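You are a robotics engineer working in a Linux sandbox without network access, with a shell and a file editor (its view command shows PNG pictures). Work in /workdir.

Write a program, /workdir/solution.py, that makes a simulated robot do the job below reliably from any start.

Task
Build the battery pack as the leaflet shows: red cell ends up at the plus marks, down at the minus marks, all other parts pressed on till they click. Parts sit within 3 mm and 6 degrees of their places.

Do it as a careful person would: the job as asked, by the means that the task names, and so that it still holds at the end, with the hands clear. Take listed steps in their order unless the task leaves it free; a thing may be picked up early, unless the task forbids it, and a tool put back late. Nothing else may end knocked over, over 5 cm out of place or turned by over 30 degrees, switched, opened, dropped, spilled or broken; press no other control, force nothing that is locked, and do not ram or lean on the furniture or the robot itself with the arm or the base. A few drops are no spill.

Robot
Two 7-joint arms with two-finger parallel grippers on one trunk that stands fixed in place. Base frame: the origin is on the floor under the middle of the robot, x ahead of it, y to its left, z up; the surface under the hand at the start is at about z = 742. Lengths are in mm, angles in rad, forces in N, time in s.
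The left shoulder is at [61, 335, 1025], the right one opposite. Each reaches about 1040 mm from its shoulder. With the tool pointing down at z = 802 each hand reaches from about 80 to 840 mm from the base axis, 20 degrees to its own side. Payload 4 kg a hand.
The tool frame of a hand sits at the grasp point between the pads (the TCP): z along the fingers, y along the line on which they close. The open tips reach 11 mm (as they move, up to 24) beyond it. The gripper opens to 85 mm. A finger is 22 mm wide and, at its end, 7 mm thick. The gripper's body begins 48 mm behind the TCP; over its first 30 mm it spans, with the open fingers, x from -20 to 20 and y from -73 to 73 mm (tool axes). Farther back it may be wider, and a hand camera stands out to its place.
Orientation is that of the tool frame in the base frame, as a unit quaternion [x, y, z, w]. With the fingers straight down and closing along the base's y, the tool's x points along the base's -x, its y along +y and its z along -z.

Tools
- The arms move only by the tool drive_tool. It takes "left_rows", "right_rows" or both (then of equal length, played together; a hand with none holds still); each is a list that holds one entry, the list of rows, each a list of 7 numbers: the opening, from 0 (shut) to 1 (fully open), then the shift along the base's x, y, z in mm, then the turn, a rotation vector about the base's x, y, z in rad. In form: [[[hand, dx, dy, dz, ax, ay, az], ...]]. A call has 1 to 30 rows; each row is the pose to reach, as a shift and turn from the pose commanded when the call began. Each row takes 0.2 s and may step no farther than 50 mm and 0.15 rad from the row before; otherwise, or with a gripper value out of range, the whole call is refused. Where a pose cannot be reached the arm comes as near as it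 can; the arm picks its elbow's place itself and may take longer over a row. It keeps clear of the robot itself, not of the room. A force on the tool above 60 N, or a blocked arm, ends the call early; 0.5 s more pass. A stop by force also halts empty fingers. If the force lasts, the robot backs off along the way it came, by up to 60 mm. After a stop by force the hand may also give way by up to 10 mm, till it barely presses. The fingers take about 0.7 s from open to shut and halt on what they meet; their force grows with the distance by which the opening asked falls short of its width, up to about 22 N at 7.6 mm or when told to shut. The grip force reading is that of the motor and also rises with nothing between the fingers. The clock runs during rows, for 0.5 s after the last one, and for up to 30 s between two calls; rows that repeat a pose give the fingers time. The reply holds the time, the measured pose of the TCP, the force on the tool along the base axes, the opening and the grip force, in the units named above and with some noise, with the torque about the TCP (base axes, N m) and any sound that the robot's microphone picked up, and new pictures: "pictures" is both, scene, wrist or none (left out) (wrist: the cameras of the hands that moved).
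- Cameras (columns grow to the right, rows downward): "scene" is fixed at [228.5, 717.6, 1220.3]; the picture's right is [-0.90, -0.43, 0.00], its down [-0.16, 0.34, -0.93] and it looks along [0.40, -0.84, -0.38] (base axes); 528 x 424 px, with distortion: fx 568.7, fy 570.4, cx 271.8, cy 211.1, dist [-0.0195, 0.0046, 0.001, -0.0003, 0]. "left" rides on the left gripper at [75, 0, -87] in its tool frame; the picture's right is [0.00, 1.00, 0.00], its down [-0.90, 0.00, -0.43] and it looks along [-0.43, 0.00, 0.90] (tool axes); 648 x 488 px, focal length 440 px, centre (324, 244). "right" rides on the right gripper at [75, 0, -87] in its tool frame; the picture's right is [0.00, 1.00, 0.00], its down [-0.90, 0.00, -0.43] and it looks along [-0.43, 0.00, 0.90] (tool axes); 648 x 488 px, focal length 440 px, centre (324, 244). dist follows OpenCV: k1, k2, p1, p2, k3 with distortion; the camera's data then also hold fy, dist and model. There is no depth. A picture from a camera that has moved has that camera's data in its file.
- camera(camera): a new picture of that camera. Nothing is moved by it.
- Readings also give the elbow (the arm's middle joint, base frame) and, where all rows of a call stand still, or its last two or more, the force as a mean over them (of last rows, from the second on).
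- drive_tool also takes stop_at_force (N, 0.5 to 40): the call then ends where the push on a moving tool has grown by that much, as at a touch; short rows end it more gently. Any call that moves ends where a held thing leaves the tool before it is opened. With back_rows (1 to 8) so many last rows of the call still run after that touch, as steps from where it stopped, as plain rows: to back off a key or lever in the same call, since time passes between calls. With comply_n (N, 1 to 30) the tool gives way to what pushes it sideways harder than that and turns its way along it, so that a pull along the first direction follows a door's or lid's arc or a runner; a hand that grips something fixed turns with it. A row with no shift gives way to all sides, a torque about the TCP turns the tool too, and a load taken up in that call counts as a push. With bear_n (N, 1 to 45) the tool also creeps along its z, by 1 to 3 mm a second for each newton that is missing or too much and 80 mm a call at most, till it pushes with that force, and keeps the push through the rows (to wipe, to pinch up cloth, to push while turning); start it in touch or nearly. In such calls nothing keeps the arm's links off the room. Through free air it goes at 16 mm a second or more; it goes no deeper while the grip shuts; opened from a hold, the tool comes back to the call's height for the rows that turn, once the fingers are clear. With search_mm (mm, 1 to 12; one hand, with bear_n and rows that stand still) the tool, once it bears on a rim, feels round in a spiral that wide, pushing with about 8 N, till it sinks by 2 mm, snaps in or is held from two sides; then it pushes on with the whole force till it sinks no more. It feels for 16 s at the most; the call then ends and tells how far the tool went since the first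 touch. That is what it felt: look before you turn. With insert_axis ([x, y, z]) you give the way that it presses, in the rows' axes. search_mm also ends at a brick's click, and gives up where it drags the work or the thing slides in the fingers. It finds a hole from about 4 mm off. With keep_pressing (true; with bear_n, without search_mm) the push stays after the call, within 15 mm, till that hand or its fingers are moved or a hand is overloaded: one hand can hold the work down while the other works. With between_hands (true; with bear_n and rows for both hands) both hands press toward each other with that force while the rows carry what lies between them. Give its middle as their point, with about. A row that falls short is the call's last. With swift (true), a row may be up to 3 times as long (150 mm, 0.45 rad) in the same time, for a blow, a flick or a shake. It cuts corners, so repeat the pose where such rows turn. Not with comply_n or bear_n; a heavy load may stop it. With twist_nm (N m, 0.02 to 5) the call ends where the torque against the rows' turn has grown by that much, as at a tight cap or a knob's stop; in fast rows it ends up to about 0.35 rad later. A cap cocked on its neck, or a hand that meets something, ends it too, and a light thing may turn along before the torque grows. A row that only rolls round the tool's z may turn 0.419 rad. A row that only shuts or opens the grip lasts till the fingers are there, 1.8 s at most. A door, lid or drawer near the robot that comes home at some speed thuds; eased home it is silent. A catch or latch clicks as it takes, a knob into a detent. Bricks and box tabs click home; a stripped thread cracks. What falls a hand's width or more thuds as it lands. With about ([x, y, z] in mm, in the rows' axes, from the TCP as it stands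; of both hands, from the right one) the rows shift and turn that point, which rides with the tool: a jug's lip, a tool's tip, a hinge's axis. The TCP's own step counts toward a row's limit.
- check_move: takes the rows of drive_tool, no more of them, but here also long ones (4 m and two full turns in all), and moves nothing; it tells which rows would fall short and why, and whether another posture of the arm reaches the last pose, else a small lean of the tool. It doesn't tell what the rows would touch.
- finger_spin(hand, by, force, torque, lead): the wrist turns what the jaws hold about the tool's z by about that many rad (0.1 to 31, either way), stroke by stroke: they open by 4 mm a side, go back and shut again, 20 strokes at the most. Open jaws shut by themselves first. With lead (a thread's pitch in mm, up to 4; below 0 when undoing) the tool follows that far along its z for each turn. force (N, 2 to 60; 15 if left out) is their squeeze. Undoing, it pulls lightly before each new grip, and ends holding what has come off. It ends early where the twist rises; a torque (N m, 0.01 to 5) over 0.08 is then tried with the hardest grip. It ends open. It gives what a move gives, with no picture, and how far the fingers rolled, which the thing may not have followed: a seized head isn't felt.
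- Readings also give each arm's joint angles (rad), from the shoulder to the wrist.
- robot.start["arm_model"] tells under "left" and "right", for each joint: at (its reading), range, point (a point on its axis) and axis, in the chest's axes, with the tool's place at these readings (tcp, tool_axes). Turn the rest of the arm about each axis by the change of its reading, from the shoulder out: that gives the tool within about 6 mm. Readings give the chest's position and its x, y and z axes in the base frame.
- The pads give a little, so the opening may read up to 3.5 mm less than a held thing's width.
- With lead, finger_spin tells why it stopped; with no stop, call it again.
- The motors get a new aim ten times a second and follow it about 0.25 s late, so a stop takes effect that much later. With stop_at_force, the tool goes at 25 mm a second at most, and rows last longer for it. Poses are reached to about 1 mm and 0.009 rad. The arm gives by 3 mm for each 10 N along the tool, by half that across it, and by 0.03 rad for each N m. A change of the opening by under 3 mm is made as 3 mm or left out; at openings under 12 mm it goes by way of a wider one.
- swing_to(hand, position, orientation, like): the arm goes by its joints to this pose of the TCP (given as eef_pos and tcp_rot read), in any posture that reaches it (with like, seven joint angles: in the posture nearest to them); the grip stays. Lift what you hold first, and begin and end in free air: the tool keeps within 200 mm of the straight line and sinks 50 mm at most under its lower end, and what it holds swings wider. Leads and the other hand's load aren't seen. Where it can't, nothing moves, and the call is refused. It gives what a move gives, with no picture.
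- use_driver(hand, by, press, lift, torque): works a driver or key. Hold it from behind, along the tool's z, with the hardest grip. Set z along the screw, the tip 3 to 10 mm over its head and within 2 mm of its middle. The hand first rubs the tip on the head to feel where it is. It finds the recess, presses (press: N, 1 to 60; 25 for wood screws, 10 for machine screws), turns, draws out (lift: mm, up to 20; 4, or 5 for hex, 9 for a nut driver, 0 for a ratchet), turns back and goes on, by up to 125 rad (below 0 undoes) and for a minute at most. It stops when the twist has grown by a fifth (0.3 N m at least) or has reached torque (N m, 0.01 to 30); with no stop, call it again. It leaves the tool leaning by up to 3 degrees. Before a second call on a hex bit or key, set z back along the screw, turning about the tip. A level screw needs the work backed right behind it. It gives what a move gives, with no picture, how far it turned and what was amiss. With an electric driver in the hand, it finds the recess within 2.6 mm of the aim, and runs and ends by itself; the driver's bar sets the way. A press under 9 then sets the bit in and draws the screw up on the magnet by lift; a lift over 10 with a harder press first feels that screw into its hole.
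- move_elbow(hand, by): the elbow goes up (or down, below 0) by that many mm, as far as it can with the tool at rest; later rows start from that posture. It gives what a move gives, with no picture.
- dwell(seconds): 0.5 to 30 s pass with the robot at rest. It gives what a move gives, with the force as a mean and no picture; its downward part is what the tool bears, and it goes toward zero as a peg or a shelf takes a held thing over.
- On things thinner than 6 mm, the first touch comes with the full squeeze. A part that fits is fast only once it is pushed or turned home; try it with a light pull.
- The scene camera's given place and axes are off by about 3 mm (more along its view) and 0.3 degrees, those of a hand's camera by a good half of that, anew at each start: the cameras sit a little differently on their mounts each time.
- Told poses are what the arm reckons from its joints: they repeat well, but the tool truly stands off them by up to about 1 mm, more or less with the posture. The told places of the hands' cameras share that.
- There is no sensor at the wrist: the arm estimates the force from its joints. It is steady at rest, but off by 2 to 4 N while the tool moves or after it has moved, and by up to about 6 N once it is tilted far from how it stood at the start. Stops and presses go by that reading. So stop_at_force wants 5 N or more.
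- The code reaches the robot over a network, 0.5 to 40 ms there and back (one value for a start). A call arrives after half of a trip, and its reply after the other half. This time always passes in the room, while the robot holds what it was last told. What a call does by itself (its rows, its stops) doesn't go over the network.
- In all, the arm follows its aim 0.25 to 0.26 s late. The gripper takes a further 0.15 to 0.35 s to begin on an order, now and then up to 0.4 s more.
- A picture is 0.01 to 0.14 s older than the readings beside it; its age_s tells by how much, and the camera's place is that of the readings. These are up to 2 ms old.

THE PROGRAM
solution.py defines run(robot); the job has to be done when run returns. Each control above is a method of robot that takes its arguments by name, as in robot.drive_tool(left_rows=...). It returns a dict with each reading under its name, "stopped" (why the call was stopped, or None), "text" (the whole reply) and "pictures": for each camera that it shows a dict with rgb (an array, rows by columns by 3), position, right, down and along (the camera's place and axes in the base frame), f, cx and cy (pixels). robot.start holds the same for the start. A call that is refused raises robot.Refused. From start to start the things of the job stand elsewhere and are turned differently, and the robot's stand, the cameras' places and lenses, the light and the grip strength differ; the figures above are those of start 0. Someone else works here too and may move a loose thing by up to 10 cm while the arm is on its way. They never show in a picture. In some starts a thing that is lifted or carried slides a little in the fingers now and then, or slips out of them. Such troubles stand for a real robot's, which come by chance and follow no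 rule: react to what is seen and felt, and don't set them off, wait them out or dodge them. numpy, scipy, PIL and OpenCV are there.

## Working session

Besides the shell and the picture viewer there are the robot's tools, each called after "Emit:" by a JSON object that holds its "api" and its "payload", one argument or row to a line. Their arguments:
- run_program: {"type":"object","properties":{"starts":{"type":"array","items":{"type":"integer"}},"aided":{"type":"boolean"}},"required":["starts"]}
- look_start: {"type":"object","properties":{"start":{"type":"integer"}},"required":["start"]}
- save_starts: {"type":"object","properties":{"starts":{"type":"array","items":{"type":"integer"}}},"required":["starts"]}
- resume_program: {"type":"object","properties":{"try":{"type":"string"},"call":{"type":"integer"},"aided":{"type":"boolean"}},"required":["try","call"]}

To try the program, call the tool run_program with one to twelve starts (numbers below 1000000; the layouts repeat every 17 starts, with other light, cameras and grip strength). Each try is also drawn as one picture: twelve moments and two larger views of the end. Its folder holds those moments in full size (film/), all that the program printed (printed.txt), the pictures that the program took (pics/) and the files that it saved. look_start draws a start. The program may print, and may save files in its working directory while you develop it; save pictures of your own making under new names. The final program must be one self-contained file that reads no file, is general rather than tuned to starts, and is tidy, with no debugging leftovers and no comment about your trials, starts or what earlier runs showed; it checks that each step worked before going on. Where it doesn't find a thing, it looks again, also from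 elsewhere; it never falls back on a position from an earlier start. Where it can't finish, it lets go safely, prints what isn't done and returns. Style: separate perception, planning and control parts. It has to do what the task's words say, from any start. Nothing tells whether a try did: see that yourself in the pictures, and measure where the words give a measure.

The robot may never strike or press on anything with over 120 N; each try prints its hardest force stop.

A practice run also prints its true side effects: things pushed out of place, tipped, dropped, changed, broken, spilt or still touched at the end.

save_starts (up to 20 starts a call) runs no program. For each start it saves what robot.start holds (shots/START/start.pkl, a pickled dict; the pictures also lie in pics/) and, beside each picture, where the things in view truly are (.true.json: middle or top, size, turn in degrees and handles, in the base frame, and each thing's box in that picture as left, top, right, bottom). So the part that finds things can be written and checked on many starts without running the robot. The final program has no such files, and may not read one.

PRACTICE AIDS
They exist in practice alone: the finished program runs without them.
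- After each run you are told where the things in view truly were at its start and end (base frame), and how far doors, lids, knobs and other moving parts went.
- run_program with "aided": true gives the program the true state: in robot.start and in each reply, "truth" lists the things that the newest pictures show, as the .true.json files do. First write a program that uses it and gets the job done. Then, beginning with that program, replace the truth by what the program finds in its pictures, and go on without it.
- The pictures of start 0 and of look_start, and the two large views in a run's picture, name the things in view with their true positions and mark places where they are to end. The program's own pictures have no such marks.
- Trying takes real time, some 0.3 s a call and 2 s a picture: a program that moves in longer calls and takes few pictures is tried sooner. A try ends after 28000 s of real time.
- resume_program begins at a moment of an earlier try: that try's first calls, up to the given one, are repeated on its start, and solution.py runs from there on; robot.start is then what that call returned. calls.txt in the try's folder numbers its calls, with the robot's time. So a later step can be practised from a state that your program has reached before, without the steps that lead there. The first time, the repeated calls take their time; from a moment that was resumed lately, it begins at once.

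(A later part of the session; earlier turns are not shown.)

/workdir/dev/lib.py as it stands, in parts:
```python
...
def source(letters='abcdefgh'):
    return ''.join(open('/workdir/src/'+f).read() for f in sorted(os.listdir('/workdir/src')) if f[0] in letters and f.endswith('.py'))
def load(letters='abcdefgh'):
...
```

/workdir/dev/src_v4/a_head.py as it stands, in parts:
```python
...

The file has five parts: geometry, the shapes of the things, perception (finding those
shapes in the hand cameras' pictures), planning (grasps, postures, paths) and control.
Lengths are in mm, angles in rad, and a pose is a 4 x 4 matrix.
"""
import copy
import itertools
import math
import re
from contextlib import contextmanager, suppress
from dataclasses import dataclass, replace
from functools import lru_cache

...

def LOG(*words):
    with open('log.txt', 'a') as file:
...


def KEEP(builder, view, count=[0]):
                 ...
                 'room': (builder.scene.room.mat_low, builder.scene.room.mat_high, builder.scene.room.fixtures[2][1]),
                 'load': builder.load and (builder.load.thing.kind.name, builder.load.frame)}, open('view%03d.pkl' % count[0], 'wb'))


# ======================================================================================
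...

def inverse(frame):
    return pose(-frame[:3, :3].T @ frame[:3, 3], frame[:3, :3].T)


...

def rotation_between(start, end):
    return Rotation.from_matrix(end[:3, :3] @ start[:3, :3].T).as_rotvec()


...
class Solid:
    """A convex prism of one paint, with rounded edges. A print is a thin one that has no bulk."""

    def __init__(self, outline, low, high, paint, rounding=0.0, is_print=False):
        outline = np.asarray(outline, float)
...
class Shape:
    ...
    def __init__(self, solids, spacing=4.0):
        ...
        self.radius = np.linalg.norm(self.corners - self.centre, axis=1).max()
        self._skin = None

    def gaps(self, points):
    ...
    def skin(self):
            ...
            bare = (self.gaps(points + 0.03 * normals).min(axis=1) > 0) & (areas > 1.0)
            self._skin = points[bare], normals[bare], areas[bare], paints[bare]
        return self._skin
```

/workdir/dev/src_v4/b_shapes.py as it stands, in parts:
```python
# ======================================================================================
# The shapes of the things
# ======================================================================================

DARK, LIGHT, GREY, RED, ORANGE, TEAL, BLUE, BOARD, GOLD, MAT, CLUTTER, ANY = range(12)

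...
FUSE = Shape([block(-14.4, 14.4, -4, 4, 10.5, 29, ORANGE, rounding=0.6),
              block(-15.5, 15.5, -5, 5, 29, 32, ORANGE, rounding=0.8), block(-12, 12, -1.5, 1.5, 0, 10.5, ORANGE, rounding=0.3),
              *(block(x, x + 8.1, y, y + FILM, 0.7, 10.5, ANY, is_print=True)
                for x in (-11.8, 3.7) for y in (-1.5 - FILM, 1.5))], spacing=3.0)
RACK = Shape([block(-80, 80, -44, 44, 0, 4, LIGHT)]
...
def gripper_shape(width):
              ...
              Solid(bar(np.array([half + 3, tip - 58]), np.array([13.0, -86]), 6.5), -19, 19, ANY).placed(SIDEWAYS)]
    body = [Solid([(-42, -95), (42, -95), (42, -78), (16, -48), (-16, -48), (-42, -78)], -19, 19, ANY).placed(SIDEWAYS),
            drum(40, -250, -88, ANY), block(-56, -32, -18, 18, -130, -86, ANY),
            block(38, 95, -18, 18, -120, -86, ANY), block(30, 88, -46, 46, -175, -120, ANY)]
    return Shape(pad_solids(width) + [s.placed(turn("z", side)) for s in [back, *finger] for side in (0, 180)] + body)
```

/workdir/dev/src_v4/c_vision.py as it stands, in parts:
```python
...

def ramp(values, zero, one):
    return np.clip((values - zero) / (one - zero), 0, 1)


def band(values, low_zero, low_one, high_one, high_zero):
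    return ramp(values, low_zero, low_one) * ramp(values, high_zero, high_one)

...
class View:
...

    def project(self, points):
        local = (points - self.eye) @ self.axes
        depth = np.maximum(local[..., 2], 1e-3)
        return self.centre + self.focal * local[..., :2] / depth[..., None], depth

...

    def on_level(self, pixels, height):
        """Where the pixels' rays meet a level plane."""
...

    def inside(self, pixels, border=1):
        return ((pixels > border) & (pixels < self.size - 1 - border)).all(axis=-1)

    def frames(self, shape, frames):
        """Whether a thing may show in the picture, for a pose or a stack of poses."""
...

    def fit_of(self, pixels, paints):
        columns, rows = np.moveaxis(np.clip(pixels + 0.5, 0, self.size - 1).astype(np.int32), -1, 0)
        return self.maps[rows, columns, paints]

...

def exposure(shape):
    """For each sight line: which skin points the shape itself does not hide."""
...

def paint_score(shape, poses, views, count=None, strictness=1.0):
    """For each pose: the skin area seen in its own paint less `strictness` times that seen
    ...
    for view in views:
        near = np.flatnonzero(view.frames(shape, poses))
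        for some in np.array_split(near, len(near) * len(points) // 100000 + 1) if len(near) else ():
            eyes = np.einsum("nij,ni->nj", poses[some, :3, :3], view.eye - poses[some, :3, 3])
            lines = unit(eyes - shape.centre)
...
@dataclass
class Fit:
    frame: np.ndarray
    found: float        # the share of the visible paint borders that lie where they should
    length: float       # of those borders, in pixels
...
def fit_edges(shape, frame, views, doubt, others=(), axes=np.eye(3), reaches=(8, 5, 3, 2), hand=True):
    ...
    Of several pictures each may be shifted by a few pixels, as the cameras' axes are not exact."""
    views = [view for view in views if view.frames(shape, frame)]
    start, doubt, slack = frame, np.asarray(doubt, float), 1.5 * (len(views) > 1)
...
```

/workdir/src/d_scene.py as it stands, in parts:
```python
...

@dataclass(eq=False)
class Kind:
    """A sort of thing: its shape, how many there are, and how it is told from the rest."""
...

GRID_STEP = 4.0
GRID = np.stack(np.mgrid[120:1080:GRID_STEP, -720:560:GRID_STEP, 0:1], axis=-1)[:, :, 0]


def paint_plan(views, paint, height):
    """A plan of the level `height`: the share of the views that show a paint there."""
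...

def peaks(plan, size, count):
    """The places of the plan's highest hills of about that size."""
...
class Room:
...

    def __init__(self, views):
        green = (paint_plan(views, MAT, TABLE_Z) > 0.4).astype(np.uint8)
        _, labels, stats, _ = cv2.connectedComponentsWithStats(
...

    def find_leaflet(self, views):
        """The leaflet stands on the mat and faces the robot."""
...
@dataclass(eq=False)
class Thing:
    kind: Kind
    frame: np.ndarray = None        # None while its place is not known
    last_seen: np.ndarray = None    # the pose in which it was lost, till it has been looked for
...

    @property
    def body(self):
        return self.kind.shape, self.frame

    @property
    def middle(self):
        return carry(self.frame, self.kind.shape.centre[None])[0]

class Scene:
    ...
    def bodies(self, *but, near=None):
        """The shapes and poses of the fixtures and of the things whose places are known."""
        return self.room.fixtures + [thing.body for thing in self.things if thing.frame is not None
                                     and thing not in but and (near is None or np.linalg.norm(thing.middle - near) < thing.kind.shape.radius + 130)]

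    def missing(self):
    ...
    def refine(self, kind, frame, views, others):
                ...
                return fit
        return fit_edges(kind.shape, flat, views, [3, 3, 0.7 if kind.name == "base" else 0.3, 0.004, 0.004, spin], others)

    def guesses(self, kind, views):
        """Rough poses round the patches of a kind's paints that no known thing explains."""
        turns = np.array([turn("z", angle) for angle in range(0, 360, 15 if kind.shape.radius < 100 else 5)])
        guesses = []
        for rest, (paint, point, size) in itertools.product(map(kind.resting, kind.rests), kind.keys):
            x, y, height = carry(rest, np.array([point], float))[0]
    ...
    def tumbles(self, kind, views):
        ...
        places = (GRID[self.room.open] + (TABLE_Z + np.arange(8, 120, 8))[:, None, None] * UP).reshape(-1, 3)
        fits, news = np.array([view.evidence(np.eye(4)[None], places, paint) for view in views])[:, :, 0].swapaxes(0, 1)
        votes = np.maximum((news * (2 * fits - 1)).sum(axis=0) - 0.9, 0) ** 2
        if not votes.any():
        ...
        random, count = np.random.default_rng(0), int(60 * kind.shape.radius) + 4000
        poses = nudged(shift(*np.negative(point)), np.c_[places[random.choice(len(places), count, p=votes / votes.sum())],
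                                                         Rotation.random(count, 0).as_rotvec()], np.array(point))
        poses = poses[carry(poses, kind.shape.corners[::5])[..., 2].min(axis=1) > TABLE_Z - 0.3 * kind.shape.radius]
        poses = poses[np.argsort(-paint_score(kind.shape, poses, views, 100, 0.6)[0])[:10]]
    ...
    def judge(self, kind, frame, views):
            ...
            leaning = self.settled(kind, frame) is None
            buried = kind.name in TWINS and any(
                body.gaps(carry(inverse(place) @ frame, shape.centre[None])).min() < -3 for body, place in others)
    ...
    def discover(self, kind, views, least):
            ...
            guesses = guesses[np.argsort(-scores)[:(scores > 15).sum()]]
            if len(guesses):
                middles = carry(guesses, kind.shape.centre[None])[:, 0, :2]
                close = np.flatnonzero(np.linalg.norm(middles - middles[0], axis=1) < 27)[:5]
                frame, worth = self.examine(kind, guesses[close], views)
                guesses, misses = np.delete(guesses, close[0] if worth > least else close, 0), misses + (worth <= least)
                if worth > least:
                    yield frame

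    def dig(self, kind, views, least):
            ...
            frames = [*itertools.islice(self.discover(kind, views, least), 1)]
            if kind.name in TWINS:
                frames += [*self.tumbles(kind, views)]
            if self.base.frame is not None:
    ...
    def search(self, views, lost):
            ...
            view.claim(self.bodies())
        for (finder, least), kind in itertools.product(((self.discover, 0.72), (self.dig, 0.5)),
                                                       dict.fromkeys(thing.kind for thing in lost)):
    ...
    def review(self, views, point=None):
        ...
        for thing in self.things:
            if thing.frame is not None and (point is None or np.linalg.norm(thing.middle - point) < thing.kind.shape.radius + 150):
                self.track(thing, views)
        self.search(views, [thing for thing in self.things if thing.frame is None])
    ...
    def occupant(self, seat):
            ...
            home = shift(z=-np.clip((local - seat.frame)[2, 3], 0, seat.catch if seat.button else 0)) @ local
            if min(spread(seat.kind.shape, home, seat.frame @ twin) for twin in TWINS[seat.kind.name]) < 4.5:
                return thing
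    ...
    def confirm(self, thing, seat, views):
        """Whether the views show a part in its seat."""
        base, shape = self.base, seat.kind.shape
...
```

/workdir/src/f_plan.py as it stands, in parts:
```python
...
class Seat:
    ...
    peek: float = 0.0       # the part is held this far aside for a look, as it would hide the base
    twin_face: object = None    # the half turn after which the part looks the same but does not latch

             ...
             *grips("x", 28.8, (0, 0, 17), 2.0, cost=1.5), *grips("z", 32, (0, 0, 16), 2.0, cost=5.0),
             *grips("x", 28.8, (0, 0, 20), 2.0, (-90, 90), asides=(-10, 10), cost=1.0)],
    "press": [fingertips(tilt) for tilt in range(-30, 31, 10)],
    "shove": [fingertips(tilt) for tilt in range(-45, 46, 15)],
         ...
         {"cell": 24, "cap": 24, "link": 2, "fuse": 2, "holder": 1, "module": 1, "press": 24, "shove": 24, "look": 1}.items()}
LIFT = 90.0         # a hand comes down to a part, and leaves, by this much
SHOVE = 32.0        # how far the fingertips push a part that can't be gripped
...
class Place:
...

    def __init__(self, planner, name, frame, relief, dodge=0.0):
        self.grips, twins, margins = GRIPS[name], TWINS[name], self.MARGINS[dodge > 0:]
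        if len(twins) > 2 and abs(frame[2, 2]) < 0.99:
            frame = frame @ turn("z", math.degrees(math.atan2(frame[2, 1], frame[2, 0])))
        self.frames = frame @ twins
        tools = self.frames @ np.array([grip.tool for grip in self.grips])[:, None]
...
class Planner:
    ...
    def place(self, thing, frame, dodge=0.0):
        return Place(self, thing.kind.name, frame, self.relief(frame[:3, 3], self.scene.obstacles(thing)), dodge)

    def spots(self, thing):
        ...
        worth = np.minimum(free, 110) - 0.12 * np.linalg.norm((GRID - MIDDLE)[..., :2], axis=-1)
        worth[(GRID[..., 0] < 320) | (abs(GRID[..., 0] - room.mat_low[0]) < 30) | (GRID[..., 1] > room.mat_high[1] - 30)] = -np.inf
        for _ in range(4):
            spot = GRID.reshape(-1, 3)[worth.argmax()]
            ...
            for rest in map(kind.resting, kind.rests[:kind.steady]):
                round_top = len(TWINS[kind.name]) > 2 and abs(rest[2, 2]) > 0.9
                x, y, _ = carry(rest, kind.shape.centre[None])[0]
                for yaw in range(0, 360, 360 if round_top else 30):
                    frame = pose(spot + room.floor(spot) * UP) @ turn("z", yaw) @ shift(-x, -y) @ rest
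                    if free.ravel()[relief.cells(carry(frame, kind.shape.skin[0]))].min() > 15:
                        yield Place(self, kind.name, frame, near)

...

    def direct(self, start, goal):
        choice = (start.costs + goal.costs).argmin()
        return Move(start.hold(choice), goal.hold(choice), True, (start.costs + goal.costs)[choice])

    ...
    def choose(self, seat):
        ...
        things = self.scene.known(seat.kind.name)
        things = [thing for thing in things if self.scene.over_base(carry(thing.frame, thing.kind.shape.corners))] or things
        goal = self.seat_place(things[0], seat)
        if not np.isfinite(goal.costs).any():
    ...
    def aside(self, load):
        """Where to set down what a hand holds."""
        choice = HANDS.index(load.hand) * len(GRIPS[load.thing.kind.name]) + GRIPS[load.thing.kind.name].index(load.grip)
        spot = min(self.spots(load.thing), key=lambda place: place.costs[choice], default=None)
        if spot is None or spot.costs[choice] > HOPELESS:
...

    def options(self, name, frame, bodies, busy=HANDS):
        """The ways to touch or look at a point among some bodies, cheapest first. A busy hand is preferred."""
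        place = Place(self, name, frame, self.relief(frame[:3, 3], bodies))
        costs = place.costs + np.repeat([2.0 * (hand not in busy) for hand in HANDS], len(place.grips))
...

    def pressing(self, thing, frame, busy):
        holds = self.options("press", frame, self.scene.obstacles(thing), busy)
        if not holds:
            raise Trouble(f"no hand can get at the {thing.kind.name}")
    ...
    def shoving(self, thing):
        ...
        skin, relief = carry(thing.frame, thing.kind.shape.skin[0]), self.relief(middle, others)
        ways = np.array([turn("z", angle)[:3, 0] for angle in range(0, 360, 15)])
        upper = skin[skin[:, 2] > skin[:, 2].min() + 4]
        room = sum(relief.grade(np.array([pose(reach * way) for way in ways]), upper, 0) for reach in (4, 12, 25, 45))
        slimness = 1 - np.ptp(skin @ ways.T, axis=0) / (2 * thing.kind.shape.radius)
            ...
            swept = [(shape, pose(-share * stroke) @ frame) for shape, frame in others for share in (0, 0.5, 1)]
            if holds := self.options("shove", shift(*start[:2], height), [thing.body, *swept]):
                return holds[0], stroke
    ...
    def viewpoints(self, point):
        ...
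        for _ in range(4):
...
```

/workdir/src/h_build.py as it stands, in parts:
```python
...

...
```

```bash
cd /workdir && rm -rf dev/src_v5 && cp -r src dev/src_v5 && python - <<'EOF'
def edit(path, *pairs):
    s=open(path).read()
    for a,b in pairs:
        assert s.count(a)==1,(path,s.count(a),a[:70])
        s=s.replace(a,b)
    open(path,'w').write(s)
def between(path,a,b):
    s=open(path).read(); i=s.index(a); return s[i:s.index(b,i)]

p='/workdir/src/a_head.py'
edit(p,
('''The file has five parts: geometry, the shapes of the things, perception (finding those
shapes in the hand cameras' pictures), planning (grasps, postures, paths) and control.
Lengths are in mm, angles in rad, and a pose is a 4 x 4 matrix.
''','''The file has five parts:
  geometry     poses, and rigid shapes made of convex solids
  the kit      what its things look like, and where the leaflet puts them
  perception   finds those shapes in the hand cameras' pictures
  planning     chooses hands, grips, postures and ways that keep clear of everything
  control      carries that out, checks each step, and starts afresh after a mishap

Lengths are in mm and forces in N. A pose is a 4 x 4 matrix. Joint angles and twists are
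in rad; yaws, tilts and the angles given to `turn` are in degrees.
'''),
("from functools import lru_cache","from functools import cached_property, lru_cache"),
("        self._skin = None\n",""),
(between(p,"    @property\n    def skin","            self._skin = points[bare]")+'''            self._skin = points[bare], normals[bare], areas[bare], paints[bare]
        return self._skin
''','''    @cached_property
    def skin(self):
        """Points on the outer surface: places, normals, areas and paints."""
        pieces = [s.surface(self.spacing / 2 if s.is_print else self.spacing) for s in self.solids]
        points, normals, areas = map(np.concatenate, zip(*pieces))
        paints = np.repeat(self.paints, [len(piece[0]) for piece in pieces])
        bare = (self.gaps(points + 0.03 * normals).min(axis=1) > 0) & (areas > 1.0)
        return points[bare], normals[bare], areas[bare], paints[bare]
'''),
('''def inverse(frame):''','''def spins(count):
    """A stack of poses that turn about z in equal steps."""
    return np.array([turn("z", 360 * index / count) for index in range(count)])


def inverse(frame):'''),
('''def rotation_between(start, end):
''','''def ramp(values, zero, one):
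    return np.clip((values - zero) / (one - zero), 0, 1)


def rotation_between(start, end):
'''),
('''    """A convex prism of one paint, with rounded edges. A print is a thin one that has no bulk."""
''','''    """A convex prism of one paint, with rounded edges. A print is a thin one that has no bulk.
    Each of its edges is a row of two corners and two faces."""
'''),
)

p='/workdir/src/b_shapes.py'
d='/workdir/src/d_scene.py'; f='/workdir/src/f_plan.py'
kind_block=between(d,"@dataclass(eq=False)\nclass Kind:","GRID_STEP = 4.0")
seat_block=between(f,"@dataclass(eq=False)\nclass Seat:","@dataclass(eq=False)\nclass Grip:")
edit(d,(kind_block,""))
edit(f,(seat_block,""))
edit(p,
("# The shapes of the things\n","# The kit: the shapes of its things, and of the hand\n"),
("DARK, LIGHT, GREY, RED, ORANGE, TEAL, BLUE, BOARD, GOLD, MAT, CLUTTER, ANY = range(12)",
 "# The paints. CLUTTER is whatever is neither mat nor table; ANY is not looked for.\nDARK, LIGHT, GREY, RED, ORANGE, TEAL, BLUE, BOARD, GOLD, MAT, CLUTTER, ANY = range(12)"),
('''              block(-15.5, 15.5, -5, 5, 29, 32, ORANGE, rounding=0.8), block(-12, 12, -1.5, 1.5, 0, 10.5, ORANGE, rounding=0.3),
''','''              block(-15.5, 15.5, -5, 5, 29, 32, ORANGE, rounding=0.8),
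              block(-12, 12, -1.5, 1.5, 0, 10.5, ORANGE, rounding=0.3),
'''),
('''    body = [Solid([(-42, -95), (42, -95), (42, -78), (16, -48), (-16, -48), (-42, -78)], -19, 19, ANY).placed(SIDEWAYS),
            drum(40, -250, -88, ANY), block(-56, -32, -18, 18, -130, -86, ANY),
''','''    palm = [(-42, -95), (42, -95), (42, -78), (16, -48), (-16, -48), (-42, -78)]
    body = [Solid(palm, -19, 19, ANY).placed(SIDEWAYS),
            drum(40, -250, -88, ANY), block(-56, -32, -18, 18, -130, -86, ANY),
'''),
('''    return Shape(pad_solids(width) + [s.placed(turn("z", side)) for s in [back, *finger] for side in (0, 180)] + body)
''','''    both = [solid.placed(side) for solid in [back, *finger] for side in spins(2)]
    return Shape(pad_solids(width) + both + body)


# ======================================================================================
# The kit: its sorts of things, and their places in the pack
# ======================================================================================

UPRIGHT, OVERTURNED, ON_SIDE, ON_END = np.eye(4), turn("x", 180), turn("x", 90), turn("y", 90)
ABOUT = turn("z", 180)
ROUND = 24      # the symmetry that stands for a round thing


@dataclass(eq=False)
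class Kind:
    """A sort of thing: its shape, how many there are, and how it is told from the rest."""
    name: str
    shape: Shape
    count: int
    keys: list                  # the paints that give it away, each with its middle and its size
    rests: list                 # the turns in which it can lie on a level top
    steady: int = 0             # in how many of the first of those it may be set down
    symmetry: int = 1           # in how many turns about its z it fits its seat
    flip: np.ndarray = None     # the half turn after which it looks much the same

    @property
    def is_part(self):
        return self.steady > 0

    def resting(self, rest):
        return shift(z=-carry(rest, self.shape.corners)[:, 2].min()) @ rest


KINDS = {kind.name: kind for kind in [
    Kind("base", BASE, 1, [(RED, (-106, 0, 60), 22)], [UPRIGHT]),
    Kind("holder", HOLDER, 1, [(RED, (-107, 0, 12), 22)], [UPRIGHT, ON_SIDE], steady=1),
    Kind("rack", RACK, 1, [(LIGHT, (0, 0, 4), 100)], [UPRIGHT], flip=ABOUT),
    Kind("stand", STAND, 1, [(LIGHT, (0, 0, 3), 60)], [UPRIGHT], flip=ABOUT),
    Kind("cell", CELL, 7, [(TEAL, (0, 0, 0), 20), (RED, (0, 0, 32), 18), (LIGHT, (0, 0, -35), 14)],
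         [UPRIGHT, OVERTURNED, ON_SIDE], steady=3, symmetry=ROUND, flip=shift(z=-8) @ OVERTURNED),
    Kind("link", LINK, 3, [(BLUE, (0, 0, 16), 28)], [UPRIGHT, OVERTURNED, ON_SIDE, ON_END], steady=3, symmetry=2),
    Kind("module", MODULE, 1, [(BOARD, (0, 0, 14), 30)],
         [UPRIGHT, OVERTURNED, ON_SIDE, turn("x", -90), ON_END, turn("y", -90)], steady=6, flip=ABOUT),
    Kind("fuse", FUSE, 1, [(ORANGE, (0, 0, 21), 20)],
         [turn("x", 88), OVERTURNED, ON_END, UPRIGHT], steady=1, symmetry=2),
    Kind("cap", CAP, 1, [(RED, (0, 0, 16), 20)], [UPRIGHT, ON_SIDE, OVERTURNED], steady=2, symmetry=ROUND)]}


@dataclass(eq=False)
class Seat:
    """A part's place in the pack."""
    label: str
    kind: Kind
    frame: np.ndarray       # in the base's frame
    entry: float            # how high over its place the part first meets what takes it
    catch: float            # how high over it a well aimed part may stop under a light push
    button: tuple = None    # the point on which the part is pressed till it clicks
    dodge: float = 0.0      # the hand comes down this far back along its axis, to pass an overhang
    peek: float = 0.0       # the part is held this far aside for a look, as it would hide the base
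    wrong_way_up: np.ndarray = None     # the half turn after which the part looks the same but does not latch


# In the order of the leaflet's steps.
SEATS = [*(Seat(f"cell {n + 1} (red end up)", KINDS["cell"], shift(SOCKET_X[n], 0, 39.5), 16, 9)
           for n in (0, 2, 4, 6)),
         *(Seat(f"cell {n + 1} (red end down)", KINDS["cell"], shift(SOCKET_X[n], 0, 39.5) @ OVERTURNED, 16, 9)
           for n in (1, 3, 5)),
         Seat("the holder", KINDS["holder"], shift(0, 0, 66), 17, 6, (13, 0, 18), peek=35.0,
              wrong_way_up=shift(z=18) @ OVERTURNED),
         *(Seat(f"the link on cells {n + 1} and {n + 2}", KINDS["link"], shift(SOCKET_X[n] + 13, 0, 74), 10, 6,
                (0, 0, 23)) for n in (1, 3, 5)),
         Seat("the cap", KINDS["cap"], shift(SOCKET_X[0], 0, 74), 10, 6, (0, 0, 29)),
         Seat("the module", KINDS["module"], shift(158, 0, 11), 7, 9, (0, 0, 20)),
         Seat("the fuse", KINDS["fuse"], shift(-150, 0, 8), 9, 9, (0, 0, 32), dodge=22.0)]
'''),
)

p='/workdir/src/c_vision.py'
edit(p,
('''def ramp(values, zero, one):
    return np.clip((values - zero) / (one - zero), 0, 1)


''',''),
(between(p,"def exposure(shape):","def paint_score("),'''@lru_cache(maxsize=32)
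def exposure(shape):
    """For each sight line: which skin points the shape itself does not hide."""
    eyes = shape.centre + 10 * shape.radius * SIGHT_LINES
    return np.array([shape.cast(eye, unit(lines))[0] > np.linalg.norm(lines, axis=1) - 1.0
                     for eye, lines in zip(eyes, shape.skin[0] - eyes[:, None])])


'''),
('''        near = np.flatnonzero(view.frames(shape, poses))
        for some in np.array_split(near, len(near) * len(points) // 100000 + 1) if len(near) else ():
            eyes''','''        near, batch = np.flatnonzero(view.may_show(shape, poses)), 100000 // len(points)
        for some in (near[first:first + batch] for first in range(0, len(near), batch)):
            eyes'''),
("    def frames(self, shape, frames):","    def may_show(self, shape, frames):"),
("if view.frames(shape, frame)]","if view.may_show(shape, frame)]"),
('''    def project(self, points):
''','''    def project(self, points):
        """The pixels and the depths of some points."""
'''),
('''    def fit_of(self, pixels, paints):
''','''    def fit_of(self, pixels, paints):
        """How well some pixels fit some paints."""
'''),
(between(p,"    def on_level(self","    def inside(self"),""),
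('''class Fit:
''','''class Fit:
    """The outcome of an edge fit."""
'''),
)

p=d
edit(p,
('''GRID_STEP = 4.0
''','''CLEAR, DIM = 0.72, 0.5      # how believable a find has to be in the first search, and in the second
GRID_STEP = 4.0
'''),
(between(p,"def paint_plan(","def peaks("),'''def poll(views, points, paint):
    """For each view and point: how well the picture fits a paint there, and whether that is news."""
    return np.array([view.evidence(np.eye(4)[None], points, paint) for view in views])[:, :, 0].swapaxes(0, 1)


def paint_plan(views, paint, height):
    """A plan of the level `height`: the share of the views that show a paint there."""
    fits, news = poll(views, GRID.reshape(-1, 3) + height * UP, paint)
    return ((fits * news).sum(axis=0) / (news.sum(axis=0) + 0.3)).reshape(GRID.shape[:2])


'''),
(between(p,"    def __init__(self, views):\n        green","    def find_leaflet("),'''    MAT_DEPTH = 520.0

    def __init__(self, views):
        self.mat_low, self.mat_high = (front, _), (_, left) = self.find_mat(views)
        self.low, self.high = (_, wall), (back, _) = self.mat_low - (260, 65), self.mat_high + (20, 120)
        walls = Shape([block(-900, back, wall - 300, wall, 0, 2000, ANY),
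                       block(back, back + 300, wall - 300, 1500, 0, 2000, ANY),
                       block(front + 255, back, left + 125, 1500, 0, TABLE_Z + 270, ANY)])
        other_kit = Shape([block(front + 35, front + 210, left + 45, 1500, 0, TABLE_Z + 35, BLUE),
                           block(front + 35, back, left + 150, 1500, 0, TABLE_Z + 35, BLUE),
                           block(front - 5, back, left + 13, 1500, 0, TABLE_Z + 1, BLUE)])
        leaflet = self.find_leaflet(views)
        self.fixtures = [(walls, np.eye(4)), (other_kit, np.eye(4)), (LEAFLET, leaflet)]
        from_leaflet = LEAFLET.gaps(carry(inverse(leaflet), GRID + (TABLE_Z + 1.5) * UP))[..., 1]
        self.open = self.holds(GRID) & (from_leaflet > 8)

    def find_mat(self, views):
        """The mat's near right corner and its far left one."""
        green = (paint_plan(views, MAT, TABLE_Z) > 0.4).astype(np.uint8)
        _, labels, stats, _ = cv2.connectedComponentsWithStats(
            cv2.morphologyEx(green, cv2.MORPH_OPEN, np.ones((5, 5), np.uint8)))
        if len(stats) < 2:
            raise Trouble("the work mat is not in sight")
        mat = GRID[labels == 1 + stats[1:, cv2.CC_STAT_AREA].argmax()]
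        low = mat.min(axis=0)[:2] - GRID_STEP / 2
        return low, np.array([low[0] + self.MAT_DEPTH, mat[:, 1].max() + GRID_STEP / 2])

'''),
('''class Thing:
''','''class Thing:
    """One thing of the kit."""
'''),
('''    @property
    def middle(self):
        return carry(self.frame, self.kind.shape.centre[None])[0]
''','''    @property
    def middle(self):
        return carry(self.frame, self.kind.shape.centre[None])[0]

    def is_near(self, point, reach):
        return point is None or np.linalg.norm(self.middle - point) < self.kind.shape.radius + reach
'''),
('''        return self.room.fixtures + [thing.body for thing in self.things if thing.frame is not None
                                     and thing not in but and (near is None or np.linalg.norm(thing.middle - near) < thing.kind.shape.radius + 130)]
''','''        return self.room.fixtures + [thing.body for thing in self.things
                                     if thing.frame is not None and thing not in but and thing.is_near(near, 130)]
'''),
('''        return fit_edges(kind.shape, flat, views, [3, 3, 0.7 if kind.name == "base" else 0.3, 0.004, 0.004, spin], others)
''','''        rise = 0.7 if kind.name == "base" else 0.3
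        return fit_edges(kind.shape, flat, views, [3, 3, rise, 0.004, 0.004, spin], others)
'''),
('''        turns = np.array([turn("z", angle) for angle in range(0, 360, 15 if kind.shape.radius < 100 else 5)])
        guesses = []
''','''        turns, guesses = spins(24 if kind.shape.radius < 100 else 72), []
'''),
('''        fits, news = np.array([view.evidence(np.eye(4)[None], places, paint) for view in views])[:, :, 0].swapaxes(0, 1)
''','''        fits, news = poll(views, places, paint)
'''),
('''        poses = nudged(shift(*np.negative(point)), np.c_[places[random.choice(len(places), count, p=votes / votes.sum())],
                                                         Rotation.random(count, 0).as_rotvec()], np.array(point))
''','''        twists = np.c_[random.choice(places, count, p=votes / votes.sum()), Rotation.random(count, 0).as_rotvec()]
        poses = nudged(pose(np.negative(point)), twists, np.array(point))
'''),
("buried = kind.name in TWINS and any(","buried = kind.is_part and any("),
("            if kind.name in TWINS:\n","            if kind.is_part:\n"),
('''            if len(guesses):
                middles = carry(guesses, kind.shape.centre[None])[:, 0, :2]
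                close = np.flatnonzero(np.linalg.norm(middles - middles[0], axis=1) < 27)[:5]
                frame, worth = self.examine(kind, guesses[close], views)
                guesses, misses = np.delete(guesses, close[0] if worth > least else close, 0), misses + (worth <= least)
                if worth > least:
                    yield frame
''','''            if not len(guesses):
                return
            middles = carry(guesses, kind.shape.centre[None])[:, 0, :2]
            close = np.flatnonzero(np.linalg.norm(middles - middles[0], axis=1) < 27)[:5]
            frame, worth = self.examine(kind, guesses[close], views)
            if worth > least:
                guesses = guesses[1:]
                yield frame
            else:
                guesses, misses = np.delete(guesses, close, 0), misses + 1
'''),
("((self.discover, 0.72), (self.dig, 0.5))","((self.discover, CLEAR), (self.dig, DIM))"),
('''            if thing.frame is not None and (point is None or np.linalg.norm(thing.middle - point) < thing.kind.shape.radius + 150):
''','''            if thing.frame is not None and thing.is_near(point, 150):
'''),
("for twin in TWINS[seat.kind.name]) < 4.5:","for twin in spins(seat.kind.symmetry)) < 4.5:"),
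('''        """Whether the views show a part in its seat."""''','''        """Whether the views show a part in its seat, and a cell with the right end up."""'''),
)

p=f
edit(p,
(between(p,'    "press": [fingertips','LIFT = 90.0'),'''PRESSES = [fingertips(tilt) for tilt in range(-30, 31, 10)]
SHOVES = [fingertips(tilt) for tilt in range(-45, 46, 15)]
LOOKS = [Grip(yaw @ shift(-45 - 2.4 * pitch, 0, 100 - pitch) @ turn("y", 180 - pitch), 71, 0.0, False)
         for yaw in spins(12) for pitch in (-25, 0, 20)]
'''),
('''asides=(-10, 10), cost=1.0)],
PRESSES''','''asides=(-10, 10), cost=1.0)]}
PRESSES'''),
('''    def __init__(self, planner, name, frame, relief, dodge=0.0):
        self.grips, twins, margins = GRIPS[name], TWINS[name], self.MARGINS[dodge > 0:]
        if len(twins) > 2 and abs(frame[2, 2]) < 0.99:
''','''    def __init__(self, planner, grips, symmetry, frame, relief, dodge=0.0):
        self.grips, margins = grips, self.MARGINS[1:] if dodge else self.MARGINS
        if symmetry == ROUND and abs(frame[2, 2]) < 0.99:
'''),
("self.frames = frame @ twins","self.frames = frame @ spins(symmetry)"),
('''        return Place(self, thing.kind.name, frame, self.relief(frame[:3, 3], self.scene.obstacles(thing)), dodge)
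''','''        relief = self.relief(frame[:3, 3], self.scene.obstacles(thing))
        return Place(self, GRIPS[thing.kind.name], thing.kind.symmetry, frame, relief, dodge)
'''),
('''        worth[(GRID[..., 0] < 320) | (abs(GRID[..., 0] - room.mat_low[0]) < 30) | (GRID[..., 1] > room.mat_high[1] - 30)] = -np.inf
''','''        ahead, left = GRID[..., 0], GRID[..., 1]
        worth[(ahead < 320) | (abs(ahead - room.mat_low[0]) < 30) | (left > room.mat_high[1] - 30)] = -np.inf
'''),
('''                round_top = len(TWINS[kind.name]) > 2 and abs(rest[2, 2]) > 0.9
                x, y, _ = carry(rest, kind.shape.centre[None])[0]
                for yaw in range(0, 360, 360 if round_top else 30):
                    frame = pose(spot + room.floor(spot) * UP) @ turn("z", yaw) @ shift(-x, -y) @ rest
''','''                x, y, _ = carry(rest, kind.shape.centre[None])[0]
                for yaw in spins(1 if kind.symmetry == ROUND and abs(rest[2, 2]) > 0.9 else 12):
                    frame = pose(spot + room.floor(spot) * UP) @ yaw @ shift(-x, -y) @ rest
'''),
("yield Place(self, kind.name, frame, near)","yield Place(self, GRIPS[kind.name], kind.symmetry, frame, near)"),
('''        things = [thing for thing in things if self.scene.over_base(carry(thing.frame, thing.kind.shape.corners))] or things
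''','''        in_the_way = [thing for thing in things if self.scene.over_base(carry(thing.frame, thing.kind.shape.corners))]
        things = in_the_way or things
'''),
('''        choice = HANDS.index(load.hand) * len(GRIPS[load.thing.kind.name]) + GRIPS[load.thing.kind.name].index(load.grip)
''','''        choices = GRIPS[load.thing.kind.name]
        choice = HANDS.index(load.hand) * len(choices) + choices.index(load.grip)
'''),
('''    def options(self, name, frame, bodies, busy=HANDS):''','''    def options(self, ways, symmetry, frame, bodies, busy=HANDS):'''),
("Place(self, name, frame, self.relief(frame[:3, 3], bodies))","Place(self, ways, symmetry, frame, self.relief(frame[:3, 3], bodies))"),
('self.options("press", frame','self.options(PRESSES, ROUND, frame'),
('self.options("shove", shift','self.options(SHOVES, ROUND, shift'),
('self.options("look", shift','self.options(LOOKS, 1, shift'),
('''        ways = np.array([turn("z", angle)[:3, 0] for angle in range(0, 360, 15)])
        upper = skin[skin[:, 2] > skin[:, 2].min() + 4]
''','''        ways, upper = spins(24)[:, :3, 0], skin[skin[:, 2] > skin[:, 2].min() + 4]
'''),
('''    def direct(self, start, goal):
''','''    def direct(self, start, goal):
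        """The cheapest single carry."""
'''),
('''    def pressing(self, thing, frame, busy):
''','''    def pressing(self, thing, frame, busy):
        """How to bring the shut fingertips down on a point of a part."""
'''),
)
p='/workdir/src/h_build.py'
s=open(p).read().replace("twin_face","wrong_way_up"); open(p,'w').write(s)
edit(p,
('''        view = self.cameras[hand].view(self.rig.shot(hand))
        KEEP(self, view)
        return view
''','''        return KEEP(self, self.cameras[hand].view(self.rig.shot(hand)))
'''))
p='/workdir/src/a_head.py'
edit(p,("open('view%03d.pkl' % count[0], 'wb'))\n","open('view%03d.pkl' % count[0], 'wb'))\n    return view\n"))
EOF
cat > dev/final.py <<'EOF'
"""writes the stripped solution to the given path"""
import re,sys,os
s=''.join(open('/workdir/src/'+f).read() for f in sorted(os.listdir('/workdir/src')) if f.endswith('.py'))
i=s.index('def LOG('); j=s.index('# =====',i); s=s[:i]+s[j:]
s=s.replace("KEEP(self, self.cameras[hand].view(self.rig.shot(hand)))","self.cameras[hand].view(self.rig.shot(hand))")
s=''.join(l for l in s.splitlines(True) if not re.match(r'\s*(if 0: )?LOG\(',l) and '# DEV' not in l)
assert 'LOG' not in s and 'KEEP' not in s and 'pickle' not in s
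compile(s,'s','exec'); open(sys.argv[1],'w').write(s)
print(len(s.splitlines()),'lines'); [print(n+1,len(l),l[:80]) for n,l in enumerate(s.splitlines()) if len(l)>120]
EOF
python dev/final.py dev/clean.py; python -m pyflakes dev/clean.py 2>&1 | head -5; grep -n "TWINS\|\.walls\|other_kit\|on_level" dev/clean.py
```

```text
2039 lines
1684 121             stopped = self.rig.swing(hand, self.arms[hand].forward(joints[None])
python3.13: No module named pyflakes
760:        other_kit = Shape([block(front + 35, front + 210, left + 45, 1500, 0, TABLE_Z + 35, BLUE),
764:        self.fixtures = [(walls, np.eye(4)), (other_kit, np.eye(4)), (LEAFLET, leaflet)]
```

```bash
cd /workdir && ls && ls src dev | head -100 && cat dev/make.sh && cat dev/final.py && wc -l src/*
```

```text
__pycache__
data
dev
pics
runs
shots
solution.py
src
start0
dev:
__pycache__
b1.py
ba.py
ba0.npy
c1.py
cache.py
cal.py
cal_cap.png
cal_fuse.png
cal_link.png
cal_module.png
clean.py
col.pkl
col.py
col2.py
cov.py
d1.py
d2.py
d3.py
d4.py
d5.py
d6.py
dall.sh
f1.py
final.py
force.py
ho.py
ih.py
ih2.py
ih3.py
k1.py
k2.py
k3.py
k4.py
l1.py
l2.py
l3.py
lay.py
lay2.py
lib.py
log.sh
m1.png
m2.png
m3.png
make.sh
map.py
meas.py
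mont.py
o1.py
o2.py
o3.py
o4.py
o5.py
o6.py
o7.py
o8.py
o9.py
ov.py
p1.py
p2.py
pc.py
pc2.py
pk.py
pl.py
pl2.py
pl3.py
pl4.py
pol.py
resume.py
rg.py
rg2.py
sd.py
sh.sh
src_v1
src_v2
src_v3
src_v4
src_v5
st.py
stress.py
sv.py
sw.py
syn.py
syn0.txt
syn1.txt
syn2.py
syn2.txt
syn3.py
syn4.py
synl.sh
t.sh
tab.py
tb.py
tr.py
v.py
wb.py
x_survey.py
xlib.py
#!/bin/bash
cd /workdir && cat src/[a-h]_*.py > solution.py && python -m py_compile solution.py && wc -l solution.py
"""writes the stripped solution to the given path"""
import re,sys,os
s=''.join(open('/workdir/src/'+f).read() for f in sorted(os.listdir('/workdir/src')) if f.endswith('.py'))
i=s.index('def LOG('); j=s.index('# =====',i); s=s[:i]+s[j:]
s=s.replace("KEEP(self, self.cameras[hand].view(self.rig.shot(hand)))","self.cameras[hand].view(self.rig.shot(hand))")
s=''.join(l for l in s.splitlines(True) if not re.match(r'\s*(if 0: )?LOG\(',l) and '# DEV' not in l)
assert 'LOG' not in s and 'KEEP' not in s and 'pickle' not in s
compile(s,'s','exec'); open(sys.argv[1],'w').write(s)
print(len(s.splitlines()),'lines'); [print(n+1,len(l),l[:80]) for n,l in enumerate(s.splitlines()) if len(l)>120]
   216 src/a_head.py
   189 src/b_shapes.py
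   330 src/c_vision.py
   341 src/d_scene.py
   188 src/e_arm.py
   289 src/f_plan.py
    72 src/g_rig.py
   454 src/h_build.py
  2079 total
```

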